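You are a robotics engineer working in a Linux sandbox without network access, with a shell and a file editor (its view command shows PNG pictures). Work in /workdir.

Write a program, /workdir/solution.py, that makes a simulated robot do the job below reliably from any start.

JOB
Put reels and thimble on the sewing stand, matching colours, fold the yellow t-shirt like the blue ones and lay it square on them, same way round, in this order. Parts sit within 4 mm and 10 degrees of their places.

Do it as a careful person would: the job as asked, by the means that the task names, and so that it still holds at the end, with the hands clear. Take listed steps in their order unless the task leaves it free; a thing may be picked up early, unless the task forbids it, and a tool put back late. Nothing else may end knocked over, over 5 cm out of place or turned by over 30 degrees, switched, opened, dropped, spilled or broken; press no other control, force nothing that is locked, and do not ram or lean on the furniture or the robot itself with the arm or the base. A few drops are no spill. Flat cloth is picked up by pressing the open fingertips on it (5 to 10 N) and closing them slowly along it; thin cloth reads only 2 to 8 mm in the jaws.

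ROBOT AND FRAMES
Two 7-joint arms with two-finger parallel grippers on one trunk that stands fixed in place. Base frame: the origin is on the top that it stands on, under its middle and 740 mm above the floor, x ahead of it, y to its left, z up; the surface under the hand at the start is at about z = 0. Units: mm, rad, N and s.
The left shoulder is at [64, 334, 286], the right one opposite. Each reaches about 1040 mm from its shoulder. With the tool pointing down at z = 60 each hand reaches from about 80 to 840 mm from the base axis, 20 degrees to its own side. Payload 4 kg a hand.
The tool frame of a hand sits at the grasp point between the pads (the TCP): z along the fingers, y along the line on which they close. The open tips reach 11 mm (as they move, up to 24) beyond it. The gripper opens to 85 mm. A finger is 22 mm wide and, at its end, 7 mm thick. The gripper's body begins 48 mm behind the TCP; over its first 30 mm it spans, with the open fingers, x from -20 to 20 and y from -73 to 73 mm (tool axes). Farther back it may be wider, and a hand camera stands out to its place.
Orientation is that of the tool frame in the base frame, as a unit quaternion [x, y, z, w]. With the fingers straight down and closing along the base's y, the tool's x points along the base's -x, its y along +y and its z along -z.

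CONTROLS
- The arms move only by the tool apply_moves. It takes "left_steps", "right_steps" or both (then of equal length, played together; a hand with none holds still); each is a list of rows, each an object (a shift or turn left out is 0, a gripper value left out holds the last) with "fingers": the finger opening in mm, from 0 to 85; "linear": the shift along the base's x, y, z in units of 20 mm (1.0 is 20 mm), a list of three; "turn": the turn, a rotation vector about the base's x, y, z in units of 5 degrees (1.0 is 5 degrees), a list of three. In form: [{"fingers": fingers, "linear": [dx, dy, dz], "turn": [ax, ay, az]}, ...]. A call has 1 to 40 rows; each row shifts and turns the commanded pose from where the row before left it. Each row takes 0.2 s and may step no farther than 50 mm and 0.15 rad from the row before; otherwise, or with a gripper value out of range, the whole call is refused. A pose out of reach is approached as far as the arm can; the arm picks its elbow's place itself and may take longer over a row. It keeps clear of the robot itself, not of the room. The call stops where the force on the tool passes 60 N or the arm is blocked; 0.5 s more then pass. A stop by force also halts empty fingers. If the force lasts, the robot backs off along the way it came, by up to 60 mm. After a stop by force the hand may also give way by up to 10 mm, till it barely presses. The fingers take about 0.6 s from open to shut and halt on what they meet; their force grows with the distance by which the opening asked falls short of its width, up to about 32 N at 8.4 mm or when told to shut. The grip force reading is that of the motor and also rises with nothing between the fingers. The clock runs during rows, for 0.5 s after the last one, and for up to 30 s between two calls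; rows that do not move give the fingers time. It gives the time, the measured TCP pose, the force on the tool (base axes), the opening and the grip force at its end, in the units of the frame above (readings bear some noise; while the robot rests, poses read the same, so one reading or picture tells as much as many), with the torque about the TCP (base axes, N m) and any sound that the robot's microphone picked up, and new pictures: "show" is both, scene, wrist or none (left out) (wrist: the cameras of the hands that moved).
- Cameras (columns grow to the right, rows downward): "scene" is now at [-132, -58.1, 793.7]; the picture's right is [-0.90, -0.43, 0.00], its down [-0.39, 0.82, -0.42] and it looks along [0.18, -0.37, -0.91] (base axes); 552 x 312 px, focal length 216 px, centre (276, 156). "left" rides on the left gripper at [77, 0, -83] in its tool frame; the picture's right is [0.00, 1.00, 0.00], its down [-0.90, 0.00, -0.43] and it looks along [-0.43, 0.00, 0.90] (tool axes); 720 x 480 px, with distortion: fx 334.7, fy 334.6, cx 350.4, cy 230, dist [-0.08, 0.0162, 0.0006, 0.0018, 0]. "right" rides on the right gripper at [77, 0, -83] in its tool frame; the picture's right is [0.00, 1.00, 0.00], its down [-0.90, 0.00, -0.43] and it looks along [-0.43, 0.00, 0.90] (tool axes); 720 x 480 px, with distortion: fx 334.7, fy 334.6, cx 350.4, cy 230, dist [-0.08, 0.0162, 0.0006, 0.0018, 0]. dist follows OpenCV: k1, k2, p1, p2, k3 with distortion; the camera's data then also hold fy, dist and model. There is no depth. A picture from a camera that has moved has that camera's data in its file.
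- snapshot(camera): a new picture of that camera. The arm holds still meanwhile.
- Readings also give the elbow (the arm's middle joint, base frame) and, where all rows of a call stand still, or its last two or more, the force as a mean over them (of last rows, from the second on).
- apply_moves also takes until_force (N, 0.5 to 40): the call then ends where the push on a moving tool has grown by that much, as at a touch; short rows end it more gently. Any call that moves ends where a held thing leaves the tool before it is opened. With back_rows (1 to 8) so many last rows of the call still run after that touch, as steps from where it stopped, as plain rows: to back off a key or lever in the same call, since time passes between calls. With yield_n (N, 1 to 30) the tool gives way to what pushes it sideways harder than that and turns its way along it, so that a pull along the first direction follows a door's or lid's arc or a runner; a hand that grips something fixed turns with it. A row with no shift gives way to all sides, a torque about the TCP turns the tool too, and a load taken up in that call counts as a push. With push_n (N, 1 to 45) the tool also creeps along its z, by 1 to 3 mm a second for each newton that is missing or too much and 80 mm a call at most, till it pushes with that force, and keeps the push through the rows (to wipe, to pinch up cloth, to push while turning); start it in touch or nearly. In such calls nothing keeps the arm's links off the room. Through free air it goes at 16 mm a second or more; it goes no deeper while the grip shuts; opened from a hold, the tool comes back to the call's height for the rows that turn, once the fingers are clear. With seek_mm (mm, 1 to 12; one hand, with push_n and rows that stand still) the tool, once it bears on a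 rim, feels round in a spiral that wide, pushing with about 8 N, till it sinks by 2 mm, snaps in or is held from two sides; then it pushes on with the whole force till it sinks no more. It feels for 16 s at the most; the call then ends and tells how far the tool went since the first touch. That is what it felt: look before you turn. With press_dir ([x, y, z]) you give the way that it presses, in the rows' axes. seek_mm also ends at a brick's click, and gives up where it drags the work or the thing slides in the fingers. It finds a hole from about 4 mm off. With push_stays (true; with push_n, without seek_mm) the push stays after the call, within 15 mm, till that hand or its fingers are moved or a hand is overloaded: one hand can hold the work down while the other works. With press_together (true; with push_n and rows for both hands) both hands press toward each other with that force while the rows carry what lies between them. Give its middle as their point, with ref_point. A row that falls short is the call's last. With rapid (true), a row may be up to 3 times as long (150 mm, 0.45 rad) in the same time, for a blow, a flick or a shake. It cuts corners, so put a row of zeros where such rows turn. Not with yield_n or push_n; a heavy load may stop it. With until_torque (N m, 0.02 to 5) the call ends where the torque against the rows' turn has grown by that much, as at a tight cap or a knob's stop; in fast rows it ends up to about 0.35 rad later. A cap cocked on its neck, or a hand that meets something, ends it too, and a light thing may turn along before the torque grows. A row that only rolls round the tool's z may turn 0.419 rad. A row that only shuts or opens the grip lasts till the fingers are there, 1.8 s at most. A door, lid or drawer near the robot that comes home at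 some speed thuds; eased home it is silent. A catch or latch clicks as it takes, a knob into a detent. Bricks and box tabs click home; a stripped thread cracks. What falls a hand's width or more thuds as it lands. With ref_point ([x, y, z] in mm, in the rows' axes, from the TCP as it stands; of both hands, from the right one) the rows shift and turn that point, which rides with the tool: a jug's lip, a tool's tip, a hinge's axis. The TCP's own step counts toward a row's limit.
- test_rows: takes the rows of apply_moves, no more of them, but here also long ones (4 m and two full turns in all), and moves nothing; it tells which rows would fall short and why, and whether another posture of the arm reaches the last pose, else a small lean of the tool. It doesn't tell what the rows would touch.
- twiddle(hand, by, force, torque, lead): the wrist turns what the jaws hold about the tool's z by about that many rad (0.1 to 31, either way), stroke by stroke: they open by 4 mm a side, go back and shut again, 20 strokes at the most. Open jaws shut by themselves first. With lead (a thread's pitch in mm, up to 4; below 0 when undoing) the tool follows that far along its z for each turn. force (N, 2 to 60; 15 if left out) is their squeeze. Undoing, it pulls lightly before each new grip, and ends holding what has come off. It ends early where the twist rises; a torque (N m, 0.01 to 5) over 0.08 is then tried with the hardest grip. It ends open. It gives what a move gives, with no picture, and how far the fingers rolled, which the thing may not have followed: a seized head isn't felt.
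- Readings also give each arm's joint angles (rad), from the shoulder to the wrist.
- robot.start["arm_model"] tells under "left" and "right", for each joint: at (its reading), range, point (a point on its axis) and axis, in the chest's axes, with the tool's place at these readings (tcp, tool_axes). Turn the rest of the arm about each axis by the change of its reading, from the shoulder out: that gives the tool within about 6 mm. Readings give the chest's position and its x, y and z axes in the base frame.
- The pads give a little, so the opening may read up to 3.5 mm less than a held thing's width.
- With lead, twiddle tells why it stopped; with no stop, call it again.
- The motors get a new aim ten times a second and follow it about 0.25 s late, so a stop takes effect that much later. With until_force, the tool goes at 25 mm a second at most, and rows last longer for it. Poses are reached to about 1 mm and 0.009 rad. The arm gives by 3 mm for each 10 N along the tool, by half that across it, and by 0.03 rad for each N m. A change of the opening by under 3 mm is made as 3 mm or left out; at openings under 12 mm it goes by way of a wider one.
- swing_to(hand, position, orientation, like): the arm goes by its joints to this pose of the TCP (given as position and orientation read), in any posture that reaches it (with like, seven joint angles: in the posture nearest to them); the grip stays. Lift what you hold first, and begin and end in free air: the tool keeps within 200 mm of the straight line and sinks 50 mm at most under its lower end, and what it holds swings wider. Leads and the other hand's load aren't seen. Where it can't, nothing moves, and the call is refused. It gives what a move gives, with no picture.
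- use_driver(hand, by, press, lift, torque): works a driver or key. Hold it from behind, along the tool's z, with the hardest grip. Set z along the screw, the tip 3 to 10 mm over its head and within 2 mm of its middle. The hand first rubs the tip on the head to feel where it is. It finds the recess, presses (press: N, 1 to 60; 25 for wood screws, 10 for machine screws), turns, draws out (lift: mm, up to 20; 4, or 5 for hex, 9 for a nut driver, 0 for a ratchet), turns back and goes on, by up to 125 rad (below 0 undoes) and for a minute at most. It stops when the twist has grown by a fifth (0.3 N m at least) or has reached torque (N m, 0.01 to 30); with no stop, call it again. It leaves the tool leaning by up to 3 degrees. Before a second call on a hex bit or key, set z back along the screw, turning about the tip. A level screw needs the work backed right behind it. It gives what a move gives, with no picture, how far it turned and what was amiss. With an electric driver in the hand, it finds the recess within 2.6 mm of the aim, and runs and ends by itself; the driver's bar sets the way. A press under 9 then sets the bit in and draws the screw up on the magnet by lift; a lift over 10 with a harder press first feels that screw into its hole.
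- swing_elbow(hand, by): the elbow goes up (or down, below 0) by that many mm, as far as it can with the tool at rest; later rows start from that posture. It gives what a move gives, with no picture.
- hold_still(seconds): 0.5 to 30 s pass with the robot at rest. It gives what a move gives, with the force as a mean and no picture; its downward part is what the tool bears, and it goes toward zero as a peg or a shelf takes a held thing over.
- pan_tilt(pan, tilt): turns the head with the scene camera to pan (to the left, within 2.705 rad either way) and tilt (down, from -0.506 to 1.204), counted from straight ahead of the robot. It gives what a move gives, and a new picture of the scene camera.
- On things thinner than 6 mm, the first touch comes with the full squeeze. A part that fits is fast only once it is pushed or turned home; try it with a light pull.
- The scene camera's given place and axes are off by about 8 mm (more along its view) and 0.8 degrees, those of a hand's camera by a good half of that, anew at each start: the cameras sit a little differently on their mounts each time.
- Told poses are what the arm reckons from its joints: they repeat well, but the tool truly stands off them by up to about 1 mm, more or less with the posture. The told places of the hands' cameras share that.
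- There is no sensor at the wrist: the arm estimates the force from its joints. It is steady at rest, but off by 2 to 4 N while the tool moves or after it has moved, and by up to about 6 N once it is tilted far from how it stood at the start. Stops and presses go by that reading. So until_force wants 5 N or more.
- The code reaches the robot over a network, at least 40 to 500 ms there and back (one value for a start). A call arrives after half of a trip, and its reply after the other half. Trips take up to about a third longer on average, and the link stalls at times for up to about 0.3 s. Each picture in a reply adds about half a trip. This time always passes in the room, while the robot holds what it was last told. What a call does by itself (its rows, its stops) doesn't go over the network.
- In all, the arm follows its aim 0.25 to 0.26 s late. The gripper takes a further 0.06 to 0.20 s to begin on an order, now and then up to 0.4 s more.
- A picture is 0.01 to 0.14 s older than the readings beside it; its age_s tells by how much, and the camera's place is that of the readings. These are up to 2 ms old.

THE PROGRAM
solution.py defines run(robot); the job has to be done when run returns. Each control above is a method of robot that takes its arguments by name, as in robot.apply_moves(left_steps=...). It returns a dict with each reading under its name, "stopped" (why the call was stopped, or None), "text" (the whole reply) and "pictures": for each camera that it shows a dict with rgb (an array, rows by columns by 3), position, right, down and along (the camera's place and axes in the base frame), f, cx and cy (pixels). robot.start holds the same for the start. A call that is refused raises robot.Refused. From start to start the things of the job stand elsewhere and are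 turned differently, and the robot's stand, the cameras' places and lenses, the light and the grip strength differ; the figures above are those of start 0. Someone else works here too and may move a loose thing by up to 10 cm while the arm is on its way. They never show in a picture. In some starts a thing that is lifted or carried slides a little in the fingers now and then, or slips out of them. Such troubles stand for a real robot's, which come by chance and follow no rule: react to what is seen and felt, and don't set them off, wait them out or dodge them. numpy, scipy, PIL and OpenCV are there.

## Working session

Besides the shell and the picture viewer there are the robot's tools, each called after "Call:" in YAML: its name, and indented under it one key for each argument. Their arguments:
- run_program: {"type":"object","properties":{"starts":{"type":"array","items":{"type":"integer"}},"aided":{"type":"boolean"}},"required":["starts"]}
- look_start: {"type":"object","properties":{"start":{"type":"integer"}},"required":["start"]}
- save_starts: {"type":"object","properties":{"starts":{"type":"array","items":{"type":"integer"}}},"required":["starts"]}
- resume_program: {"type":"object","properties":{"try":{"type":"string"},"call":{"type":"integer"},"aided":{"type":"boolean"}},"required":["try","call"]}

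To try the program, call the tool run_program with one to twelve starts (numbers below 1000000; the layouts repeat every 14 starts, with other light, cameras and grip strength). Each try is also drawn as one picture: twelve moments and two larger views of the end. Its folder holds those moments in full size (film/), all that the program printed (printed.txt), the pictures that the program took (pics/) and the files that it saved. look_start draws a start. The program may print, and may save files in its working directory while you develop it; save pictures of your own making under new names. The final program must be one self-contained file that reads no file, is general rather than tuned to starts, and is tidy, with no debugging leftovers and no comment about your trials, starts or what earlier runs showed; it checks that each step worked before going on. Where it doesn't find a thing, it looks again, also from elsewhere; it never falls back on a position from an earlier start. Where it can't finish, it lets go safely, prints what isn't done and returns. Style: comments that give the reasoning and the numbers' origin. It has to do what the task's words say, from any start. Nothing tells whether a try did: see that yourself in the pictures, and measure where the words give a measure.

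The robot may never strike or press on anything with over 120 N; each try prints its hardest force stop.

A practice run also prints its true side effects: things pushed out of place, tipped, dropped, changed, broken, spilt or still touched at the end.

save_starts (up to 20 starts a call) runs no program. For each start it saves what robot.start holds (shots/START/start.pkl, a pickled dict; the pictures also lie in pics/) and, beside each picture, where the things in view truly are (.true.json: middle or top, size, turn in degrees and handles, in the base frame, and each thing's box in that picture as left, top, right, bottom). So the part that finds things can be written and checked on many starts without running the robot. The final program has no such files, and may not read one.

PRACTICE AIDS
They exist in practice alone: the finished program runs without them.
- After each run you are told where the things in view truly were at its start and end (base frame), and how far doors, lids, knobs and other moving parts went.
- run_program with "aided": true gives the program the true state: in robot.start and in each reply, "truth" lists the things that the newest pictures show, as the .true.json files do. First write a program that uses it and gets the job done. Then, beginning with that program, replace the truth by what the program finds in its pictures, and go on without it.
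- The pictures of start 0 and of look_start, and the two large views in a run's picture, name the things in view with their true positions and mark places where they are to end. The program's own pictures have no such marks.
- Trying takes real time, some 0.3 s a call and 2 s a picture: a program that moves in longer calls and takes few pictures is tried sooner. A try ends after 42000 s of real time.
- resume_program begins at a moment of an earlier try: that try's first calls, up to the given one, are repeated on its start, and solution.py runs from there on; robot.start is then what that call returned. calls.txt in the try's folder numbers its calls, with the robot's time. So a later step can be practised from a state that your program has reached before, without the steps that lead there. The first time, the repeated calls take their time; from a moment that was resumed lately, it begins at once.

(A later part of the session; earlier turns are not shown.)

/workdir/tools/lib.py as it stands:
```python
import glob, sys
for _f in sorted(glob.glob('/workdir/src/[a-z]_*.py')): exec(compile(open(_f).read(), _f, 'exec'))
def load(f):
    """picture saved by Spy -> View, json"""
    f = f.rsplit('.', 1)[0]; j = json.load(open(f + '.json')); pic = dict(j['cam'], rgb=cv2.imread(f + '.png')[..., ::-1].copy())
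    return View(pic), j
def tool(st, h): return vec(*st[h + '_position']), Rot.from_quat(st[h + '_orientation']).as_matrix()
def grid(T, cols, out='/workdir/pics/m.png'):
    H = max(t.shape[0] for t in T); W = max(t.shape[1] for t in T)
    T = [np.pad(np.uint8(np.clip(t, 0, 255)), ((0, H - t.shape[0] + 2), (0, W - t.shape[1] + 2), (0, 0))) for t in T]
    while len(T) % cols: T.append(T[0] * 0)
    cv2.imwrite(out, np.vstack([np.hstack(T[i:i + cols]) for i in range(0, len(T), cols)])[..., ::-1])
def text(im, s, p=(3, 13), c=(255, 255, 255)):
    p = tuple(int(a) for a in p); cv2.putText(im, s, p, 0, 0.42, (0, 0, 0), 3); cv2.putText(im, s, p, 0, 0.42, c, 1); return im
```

View /workdir/pics/m.png

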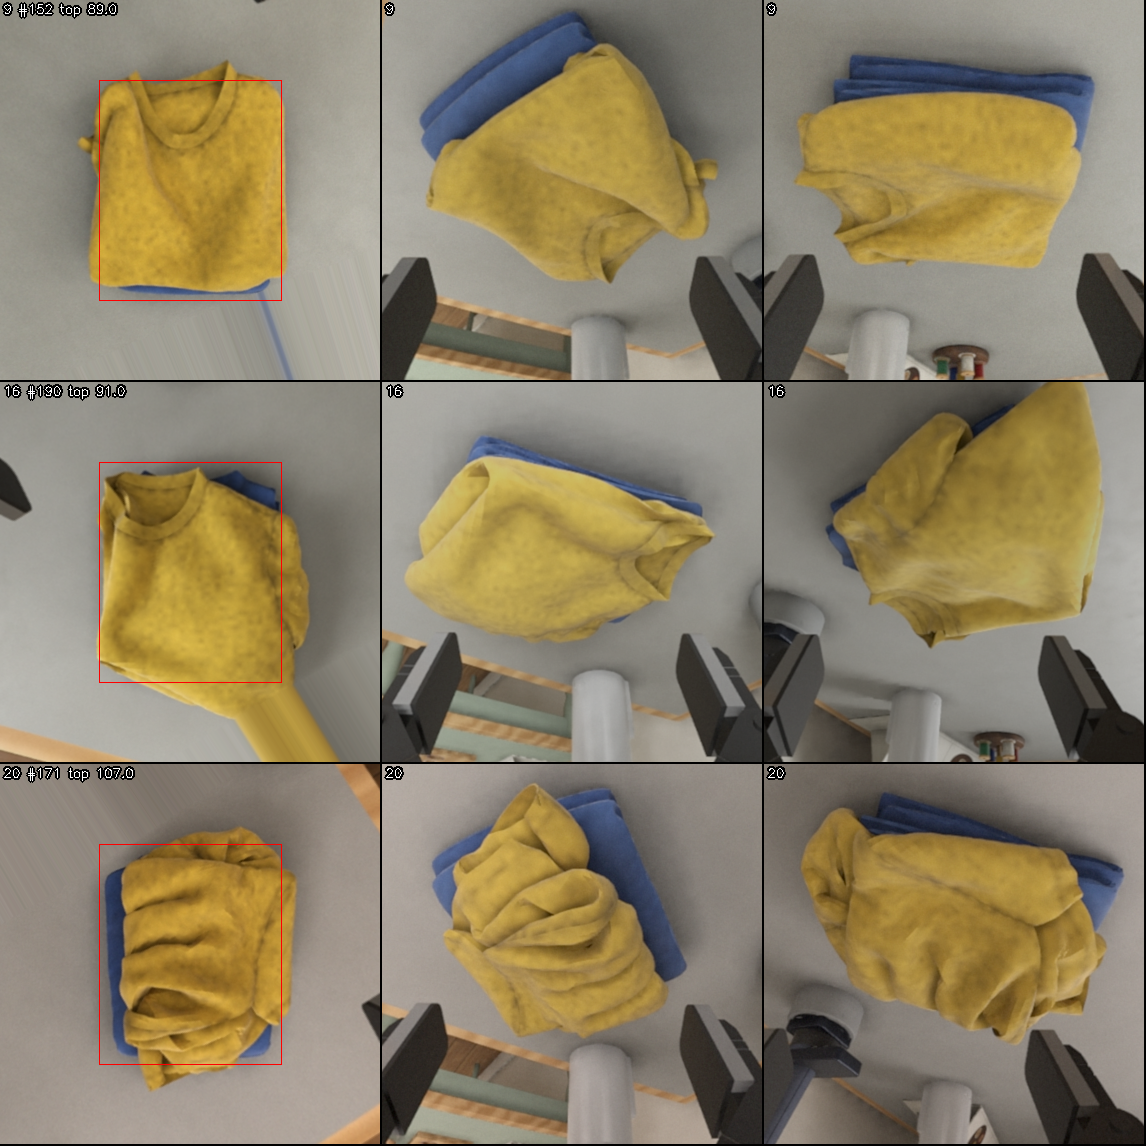

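```bash
cd /workdir && for s in 6 9 13 2 12 3 20 23 16 26 8; do echo $s $(grep -hE 'LENGTH|DIAG' runs/018_start$s/log.txt | awk '{print ($1=="DIAG") ? "|" : $2}'); done; echo; grep -v ' pic ' runs/018_start27/log.txt | tail -9 | sed -E 's/ F\[[^]]*\]//g' | cut -c1-400; echo; grep -v ' pic ' runs/018_start8/log.txt | awk '/PILE/{f=1} f' | grep -E 'stretch|pinch 12|grab 1' | head -14| sed -E 's/ q\[[^]]*\]//g' | cut -c1-190; COLS=8 CELL=2.6 HALF=250,290 python3 tools/ortho.py 018 diag,lay1,lay2 6 12 26
```

```text
6 531 | 498 | 525 |
9 494 |
13 559 | 490 | 559 |
2 474 498 | 491 |
12 487 |
3 517 | 557 |
20 441 433 439 |
23 432 482 520 | 499 |
16 518 | 531 |
26 483 469 473 | 400 489 |
8 514 | 505 |

#78 raise_elbow:swing_elbow 0 t169 +3.9 r2 r:[267,-1,345] w85.2 q[-1.8,-0.2,-2.8,1.5,0.1,1.5,-1.1]  ['right hand out of reach, approached as far as the arm can: row 1']
#79 overlook 15 t174 +4.5 r4 l:[255,-98,378] w85.2 q[1.3,0.4,0.3,1.2,-0.1,1.6,-1.1] r:[254,-380,377] w85.2 q[-2.9,-0.3,-2.2,1.6,-0.2,2.0,0.8]  
   SHIRT [[204, -304, 2], [231, -284, 1], [237, -169, 1], [228, -326, 1]] [182, -273, 31] 0.21 107.0
#80 raise_elbow:swing_elbow 0 t176 +2.0 r1 r:[254,-380,377] w85.2 q[-3.0,-0.2,-2.3,1.6,-0.2,2.0,0.7]  ['right hand out of reach, approached as far as the arm can: row 1']
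#81 make_way 13 t179 +2.9 r2 r:[296,-523,379] w85.2 q[-3.1,-0.7,-1.5,1.4,-0.5,2.1,1.1]  ['right hand out of reach, approached as far as the arm can: row 9 (row 9: joint 1, 6 at its end (1 is at the shoulder); short by 25.0 mm and 0.087 rad)']
   TROUBLE the right hand did not get where it should
#82 let_go 1 t181 +2.2 r1 l:[254,-98,377] w30.0 q[1.3,0.4,0.3,1.2,-0.1,1.6,-1.1] r:[296,-523,379] w29.6 q[-3.1,-0.7,-1.5,1.4,-0.5,2.0,1.1]  
#83 raise_elbow:swing_elbow 0 t182 +1.3 r1 r:[296,-523,379] w30.0 q[-3.1,-0.6,-1.6,1.4,-0.4,2.0,1.0]  ['right hand out of reach, approached as far as the arm can: row 1']
#84 let_go 7 t184 +1.8 r1 l:[254,-99,429] w30.0 q[1.3,0.4,0.3,1.0,-0.1,1.8,-1.1] r:[302,-530,426] w29.6 q[-3.1,-0.5,-1.5,1.3,-0.5,2.0,0.9]  ['right hand out of reach, approached as far as the arm can: row 6 (row 6: joint 1, 6 at its end (1 is at the shoulder); short by 5.0 mm and 0.052 rad)']

#90 grab 11 t191 +2.9 r43 l:[272,-333,34] w54.0 F[-0.8,0.2,1.1] stopped in row 11 (left hand): TOUCH 
#91 grab 1 t193 +1.8 r37 l:[271,-333,36] w7.2 F[3.0,0.1,4.0]  
#96 pinch 12 t208 +3.4 r60 r:[264,-223,36] w1.6 F[-1.0,-0.2,-0.7]  
#100 pinch 12 t222 +3.4 r88 l:[300,-218,34] w2.3 F[1.1,-0.6,0.7]  
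#101 stretch 8 t225 +3.1 r71 l:[273,-144,345] w2.3 F[0.3,0.9,-2.2] r:[278,-524,346] w1.6 F[-3.0,0.8,1.3]  
#102 stretch 24 t230 +4.6 r68 l:[273,-75,345] w2.3 F[-1.0,-2.5,-1.7] r:[278,-593,346] w1.6 F[1.9,3.6,0.4] stopped in row 20 (right hand): TOUCH 
#117 grab 16 t270 +4.2 r47 l:[244,-273,67] w44.8 F[0.2,-1.1,-1.1]  
#118 grab 11 t273 +3.0 r40 l:[245,-275,26] w44.8 F[-0.3,-0.2,1.7] stopped in row 11 (left hand): TOUCH 
#119 grab 1 t274 +1.8 r41 l:[245,-274,28] w5.9 F[0.5,0.7,6.0]  
#123 pinch 12 t292 +7.8 r139 r:[232,-326,37] w3.2 F[-0.2,-0.5,0.4]  
#127 pinch 12 t306 +3.5 r64 l:[220,-234,34] w3.6 F[0.5,0.3,-1.9]  
#128 stretch 8 t309 +2.4 r76 l:[274,-150,348] w3.6 F[1.7,0.4,-1.2] r:[278,-517,346] w3.2 F[-0.8,0.3,-1.0]  
#129 stretch 25 t314 +4.7 r114 l:[273,-79,348] w3.6 F[1.0,-1.7,-1.4] r:[279,-588,344] w3.6 F[0.2,5.1,-0.4] stopped in row 20 (right hand): TOUCH 
#150 pinch 12 t374 +4.4 r71 l:[145,-76,34] w2.9 F[1.2,0.7,0.2] r:[281,-347,36] w4.3 F[-1.2,0.8,-1.0]  
```

View /workdir/pics/m.png

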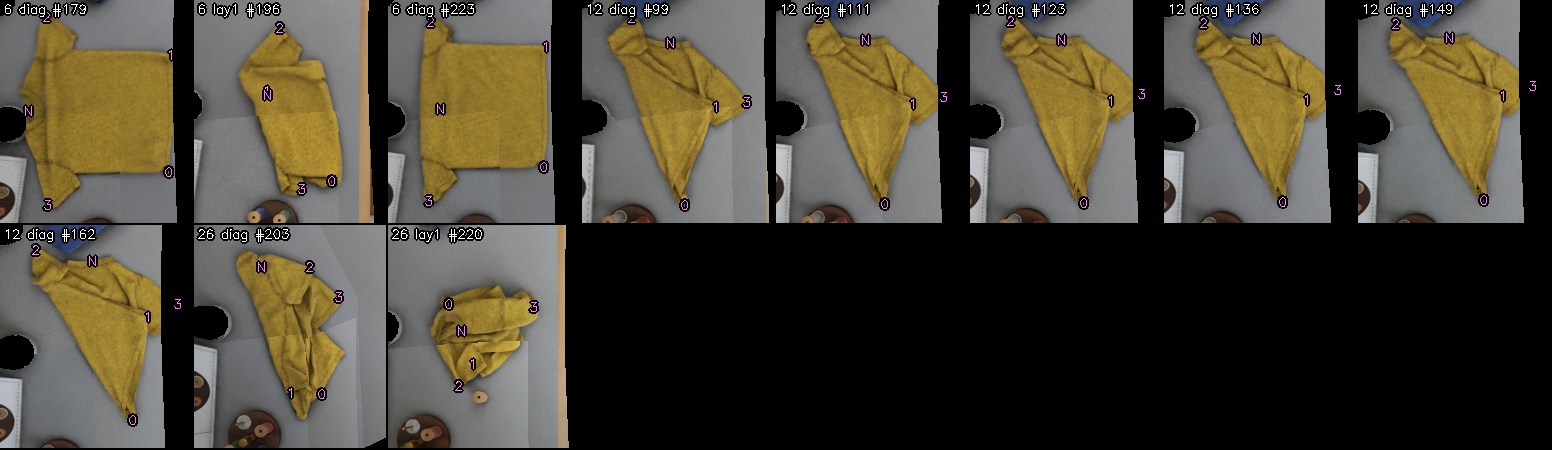

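```bash
cd /workdir && cat src/f_parts.py
```

```text
# ---------------------------------------------------------------- reels and thimble

LEANS = (0, -0.2, 0.2, -0.35, 0.4, 0.55, 0.7)   # close to its own foot an arm can only come in leaning
# A quarter turn that starts at this lean keeps both camera and wrist 30 mm over the top.
TIPPING_LEAN = -0.6
CARRY = POST_TOP + 22               # height of a carried part's foot; it may slide 20 mm in the fingers


def grip_reach(height, lean):
    """How far beyond the TCP a part's middle sits when the 22 mm wide fingertips stay 2.5 mm over its foot."""
    return finger_reach(25) - (height / 2 - 2.5 - 11 * np.sin(abs(lean))) / np.cos(lean)


def best_yaw(body, hand, centre, lean, reach, fingers):
    """The cost of the easiest way round to hold a round part at a place, and that grip."""
    keys = [Key(centre, leaning(yaw, lean), fingers, EXACT, reach) for yaw in YAWS]
    return cheapest((grip_cost(body, hand, key), key) for key in keys)


def held_pose(view, R, part):
    """Where a part sits in the fingers, which let it slide and swing only in their own plane."""
    def poses(trials):
        return (part.centre + trials[:, :1] * R[:, 0] + trials[:, 1:2] * R[:, 2],
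                Rot.from_rotvec(trials[:, 2:] * R[:, 1]).apply(part.axis))

    def score(trials):
        doubt = 0.012 if part.name == "thimble" else 0.002  # the gleam on brass has edges of its own
        return (edge_strength(view, part_edges(view, part.name, *poses(trials), 0.9), True)
                - doubt * np.minimum(norm(trials * (1, 1, 30)), 12))

    trials = combinations(np.arange(-8, 8.1, 0.7), np.arange(-4, 18.1, 0.7), np.arange(-0.36, 0.37, 0.06))
    best = climb(score, trials[score(trials).argmax()], (1, 1, 0.07))[0]
    return Part(part.name, *(a[0] for a in poses(best[None])))


class Sewing:
    """Puts each reel on the pin of its colour, then the thimble on the post."""

    def __init__(self, scene, views):
        self.scene, self.body, self.table = scene, scene.body, scene.table
        self.stand = find_stand(views, self.table)
        self.glimpsed = [p.centre for p in upright_parts(views, self.table)]
        self.parts, self.lost = {}, {}
        self.hand = self.origin = self.width = None

    # ---- knowing where things are

    def name_parts(self):
        """The survey shows the reels from above and to 1 cm; their threads need a closer look from aside."""
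        def off_stand(point):
            return norm(at(point - self.stand.middle)) > STAND_RADIUS + 8

        while self.glimpsed:
            spot = self.glimpsed.pop()
            if off_stand(spot) and all(norm(p.centre - spot) > 18 for p in self.parts.values()):
                found = upright_parts([self.scene.look_at(spot, 0.5, 290)], self.table, spot)
                self.parts.update((p.name, p) for p in found if p.name != "reel" and off_stand(p.centre))

    def note_room(self, wanted=None):
        things = [(*p.centre[:2], size(p.name)[0] / 2, size(p.name)[1]) for p in self.parts.values() if p.name != wanted]
        things += [(*seat[:2], REEL_RADIUS, DECK + REEL_HEIGHT) for seat in self.stand.seats.values()]
        things += [(*self.stand.middle[:2], r, z) for r, z in ((STAND_RADIUS, DECK), (THIMBLE_RADIUS, POST_TOP + 5))]
        self.body.room.things["sewing"] = things

    def goal(self, name):
        """The middle of a part in its place; the thimble hangs on the post 6 mm under the post's top."""
        if name == "thimble":
            return at(self.stand.middle, POST_TOP - 6)
        return self.stand.seats[name] + REEL_HEIGHT / 2 * UP

    def missing(self, variant):
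        """Finds the stand anew and gives the parts that are not in their places on it."""
        self.stand = self.stand or find_stand(self.scene.survey(variant), self.table)
        if self.stand:
            view = self.scene.look_at(self.stand.middle, 0.22, 260)
            self.stand = find_stand([view], self.table, self.stand.middle) or stand_again(view, self.stand)
        if not self.stand:
            raise Trouble("the stand is not to be seen")
        self.note_room()
        names = []
        for name in (*THREADS, "thimble"):
            part = part_again(view, Part(name, self.goal(name), UP))
            top, kind = (ring(6, 9), YELLOW) if name == "thimble" else (ring(9, REEL_HEIGHT / 2), WOOD | BROWN)
            if not part or norm(part.centre - self.goal(name)) > 4 or share([view], part.centre + top, kind) < 0.7:
                names.append(name)
        return names

    def search(self, name, variant):
        """Finds a part anew in whatever pose it lies: about where it was lost, else anywhere on the top."""
        def spots():
            if name in self.lost:
                yield self.lost.pop(name)
            yield from peaks(*likely_poses(self.scene.survey(variant), self.table, self.stand, name), 0.12, 150)[:3]

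        for spot in spots():
            for _ in range(2):  # far off the middle of the pictures the pose is too rough
                views = [self.scene.look_at(at(spot, 15), 0.5, 280)]
                views.append(self.scene.look_at(at(spot, 15), 0.5, 280, bearing(views[0].eye - spot[:3]) + vec(2, -2)))
                part = stray_part(views, self.table, self.stand, name, spot)
                if not part or norm(part.centre[:2] - spot[:2]) < 90:
                    break
                spot = part.centre
            if part:
                return self.way_round(part) if name == "thimble" else part
        raise Trouble(f"the {name} part is not to be seen")

    def way_round(self, thimble):
        """Points the thimble's axis to its dome: the other end shows its dark inside."""
        def light(end):
            spot = thimble.centre + THIMBLE_HEIGHT / 2 * end
            view = self.scene.look_at(spot, 0.2, 200) if end[2] > 0.7 else self.scene.look_at(spot, 0.75, 220, [bearing(end)])
            disc = spot + np.vstack([ring(2), ring(5)]) @ facing(view, spot, end)
            return np.median(sample(view.colour, view.project(disc))[:, 2])

        # From above, the dome is at least as bright as the top, and the inside half as bright at most.
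        other = np.log(0.7) if thimble.axis[2] > 0.7 else light(-thimble.axis)
        return thimble._replace(axis=thimble.axis * np.sign(light(thimble.axis) - other))

    # ---- handling

    def holding(self):
        return abs(self.body.opening(self.hand) + 2 - self.width) < 4  # the pads give by about 2 mm

    def pick(self, part, take):
        """Takes a part up after a last look from just above; gives it as it sits in the tool frame."""
        body, hand = self.body, self.hand
        view = self.scene.look_from(hand, take._replace(p=take.p + 70 * UP), take._replace(p=take.p + 45 * UP))
        seen = part_again(view, part)
        if not seen or (part.name in THREADS and thread_colour(view, seen) not in (None, part.name)):
            raise Trouble(f"the {part.name} part is not where it was")
        way = seen.centre - body.position(hand, take.reach)
        body.shift({hand: at(way)})
        body.shift({hand: way[2] * UP}, step=5, until_force=10)
        self.width, R = extent(part, take.R[:, 1]), body.axes(hand)
        if norm(body.position(hand, take.reach) - seen.centre) > 5:
            raise Trouble("the fingers met something on their way down")
        body.grip([hand], self.width - 10)
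        if not self.holding():
            raise Trouble(f"the {part.name} part is not in the fingers")
        held = Part(part.name, (seen.centre - body.position(hand)) @ R * (1, 0, 1), part.axis @ R)
        self.origin = Key(body.position(hand), R, take.fingers, EXACT)
        body.shift({hand: (CARRY + extent(part, UP) / 2 - seen.centre[2]) * UP}, step=30)
        return held

    def set_down(self, put):
        body, hand = self.body, self.hand
        over = put._replace(fingers=None)
        body.travel(hand, over._replace(p=put.p + CARRY * UP), over._replace(p=put.p + 22 * UP))
        body.shift({hand: (put.p - body.position(hand, put.reach))[2] * UP}, step=4, until_force=7)
        self.let_go(put.fingers)

    def let_go(self, opening):
        body, hand = self.body, self.hand
        body.grip([hand], *np.minimum((body.opening(hand) + 5, opening), 85))
        self.origin = None
        body.shift({hand: max(140 - body.position(hand)[2], 1) * UP}, step=25)

    def tip(self, part):
        """Turns a fallen part toward upright by a quarter; from a cramped place it is only moved into the open."""
        body, plans = self.body, []
        for hand in HANDS:
            for quarter, yaw in enumerate(bearing(part.axis) + YAWS[::4]):
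                turns = part.axis[2] < -0.7 or quarter == 0 or (quarter == 2 and part.name in THREADS)
                for lean in LEANS + (TIPPING_LEAN,) * int(turns):
                    R = leaning(yaw, lean)
                    take = Key(part.centre, R, extent(part, R[:, 1]) + 14, EXACT, grip_reach(extent(part, UP), lean))
                    plans.append((grip_cost(body, hand, take) + (lean >= 0) * (1 + lean), hand, lean, quarter, take))
        _, self.hand, lean, quarter, take = cheapest(plans)
        spot = self.scene.open_spot(self.hand, part.centre)
        if lean == TIPPING_LEAN:
            height = sum(size(part.name)) - extent(part, UP)
            take = take._replace(reach=max(take.reach, grip_reach(height, lean + np.pi / 2)))
            put = best_yaw(body, self.hand, at(spot, height / 2), lean + np.pi / 2, take.reach, take.fingers)[1]
        else:
            put = best_yaw(body, self.hand, at(spot, extent(part, UP) / 2), TIPPING_LEAN, take.reach, take.fingers)[1]
            put = put._replace(R=leaning(bearing(put.R[:, 0]) + quarter * np.pi / 2, lean))
        body.make_way(self.hand, [take, put])
        self.pick(part, take)
        self.set_down(put)

    def seat(self, part):
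        """Takes an upright part to its place."""
        body, (width, height), plans = self.body, size(part.name), []
        for lean in LEANS:
            for hand in sorted(HANDS, key=lambda h: norm(body.arm[h].shoulder - self.stand.middle)):
                if not plans or cheapest(plans)[0] > 0.25 + 3 * lean ** 2:
                    cost, take = best_yaw(body, hand, part.centre, lean, grip_reach(height, lean), width + 22)
                    more, put = best_yaw(body, hand, self.goal(part.name), lean, take.reach, width + 12)
                    plans.append((cost + more + 3 * lean ** 2, hand, take, put))
        _, self.hand, take, put = cheapest(plans)
        body.make_way(self.hand, [take, put])
        held = self.pick(part, take)
        body.travel(self.hand, put._replace(p=at(put.p, CARRY + height / 2), fingers=None))
        for _ in range(4):
            held, home = self.insert(held)
            if home:
                return self.let_go(put.fingers)
            body.shift({self.hand: 15 * UP})
        raise Trouble(f"the {part.name} part does not go onto its place")

    def insert(self, held):
        """One go from just over the place.  Part and stand are measured in one picture, so its errors cancel."""
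        body, hand, name = self.body, self.hand, held.name
        view, tcp, R = self.scene.eyes.look(hand), body.position(hand), body.axes(hand)
        (width, height), top = size(name), POST_TOP if name == "thimble" else PIN_TOP
        part = held_pose(view, R, Part(name, tcp + R @ held.centre, R @ held.axis))
        held = Part(name, (part.centre - tcp) @ R, part.axis @ R)
        if not self.holding() or (name in THREADS and thread_colour(view, part) not in (None, name)):
            raise Trouble(f"the fingers do not hold the {name} part")
        view.cover(part.centre + np.vstack([ring(width / 2 + 1, z) for z in (-height / 2, height)]))
        stand = stand_again(view, self.stand)
        if not stand:
            raise Trouble("the stand is not where it was")
        self.stand, depth = stand, top + height / 2 - self.goal(name)[2]

        def way():
            return self.goal(name) - body.position(hand) - body.axes(hand) @ held.centre

        R = Rot.from_rotvec(np.cross(part.axis, UP)).as_matrix() @ R
        body.move({hand: Key(self.goal(name) + (depth + 5) * UP - R @ held.centre, R, None, EXACT)}, step=15)
        body.shift({hand: at(way())})
        body.shift({hand: (way()[2] - 1) * UP}, step=4, until_force=7)
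        log('   DOWN', way())
        if -way()[2] > depth / 2 and self.holding():
            body.play({hand: [{}] * 2}, push_n=9, seek_mm=4, press_dir=[0, 0, -1])
            log('   SEEK', way())
        return held, -way()[2] < depth / 2  # from half way on it can only slide home

    def fetch(self, name, variant):
        """One step for a part: onto the stand if it is upright, else toward upright.  Tells whether it is on."""
        self.note_room(name)
        part = self.parts.pop(name, None) or self.search(name, variant)
        if part.axis[2] > 0.7 and norm(part.centre - self.goal(name)) < 4:
            return True
        try:
            (self.seat if part.axis[2] > 0.7 else self.tip)(part)
        except Trouble:
            if self.origin and self.holding():
                self.body.unjam()
                self.set_down(self.origin)
            else:
                self.let_go(self.body.opening(self.hand) + 5)
            raise
        finally:
            self.lost[name] = self.body.position(self.hand)
        return part.axis[2] > 0.7

    def run(self):
        """Gives the parts that are not in their places at the end."""
        names, doubt, checked = [*THREADS, "thimble"], self.stand is None, False
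        tries = dict.fromkeys(names, 0)
        for step in range(24):
            try:
                self.body.unjam()
                if doubt:
                    names, doubt, checked = self.missing(step), False, True
                self.name_parts()
                name = next((name for name in names if tries[name] < 7), None)
                if not name and checked:
                    break
                doubt, checked = not name, False
                if name:
                    tries[name] += 1
                    if self.fetch(name, tries[name]):
                        names.remove(name)
            except Trouble as trouble:
                log('   TROUBLE', trouble)
                doubt = True
        return names
```

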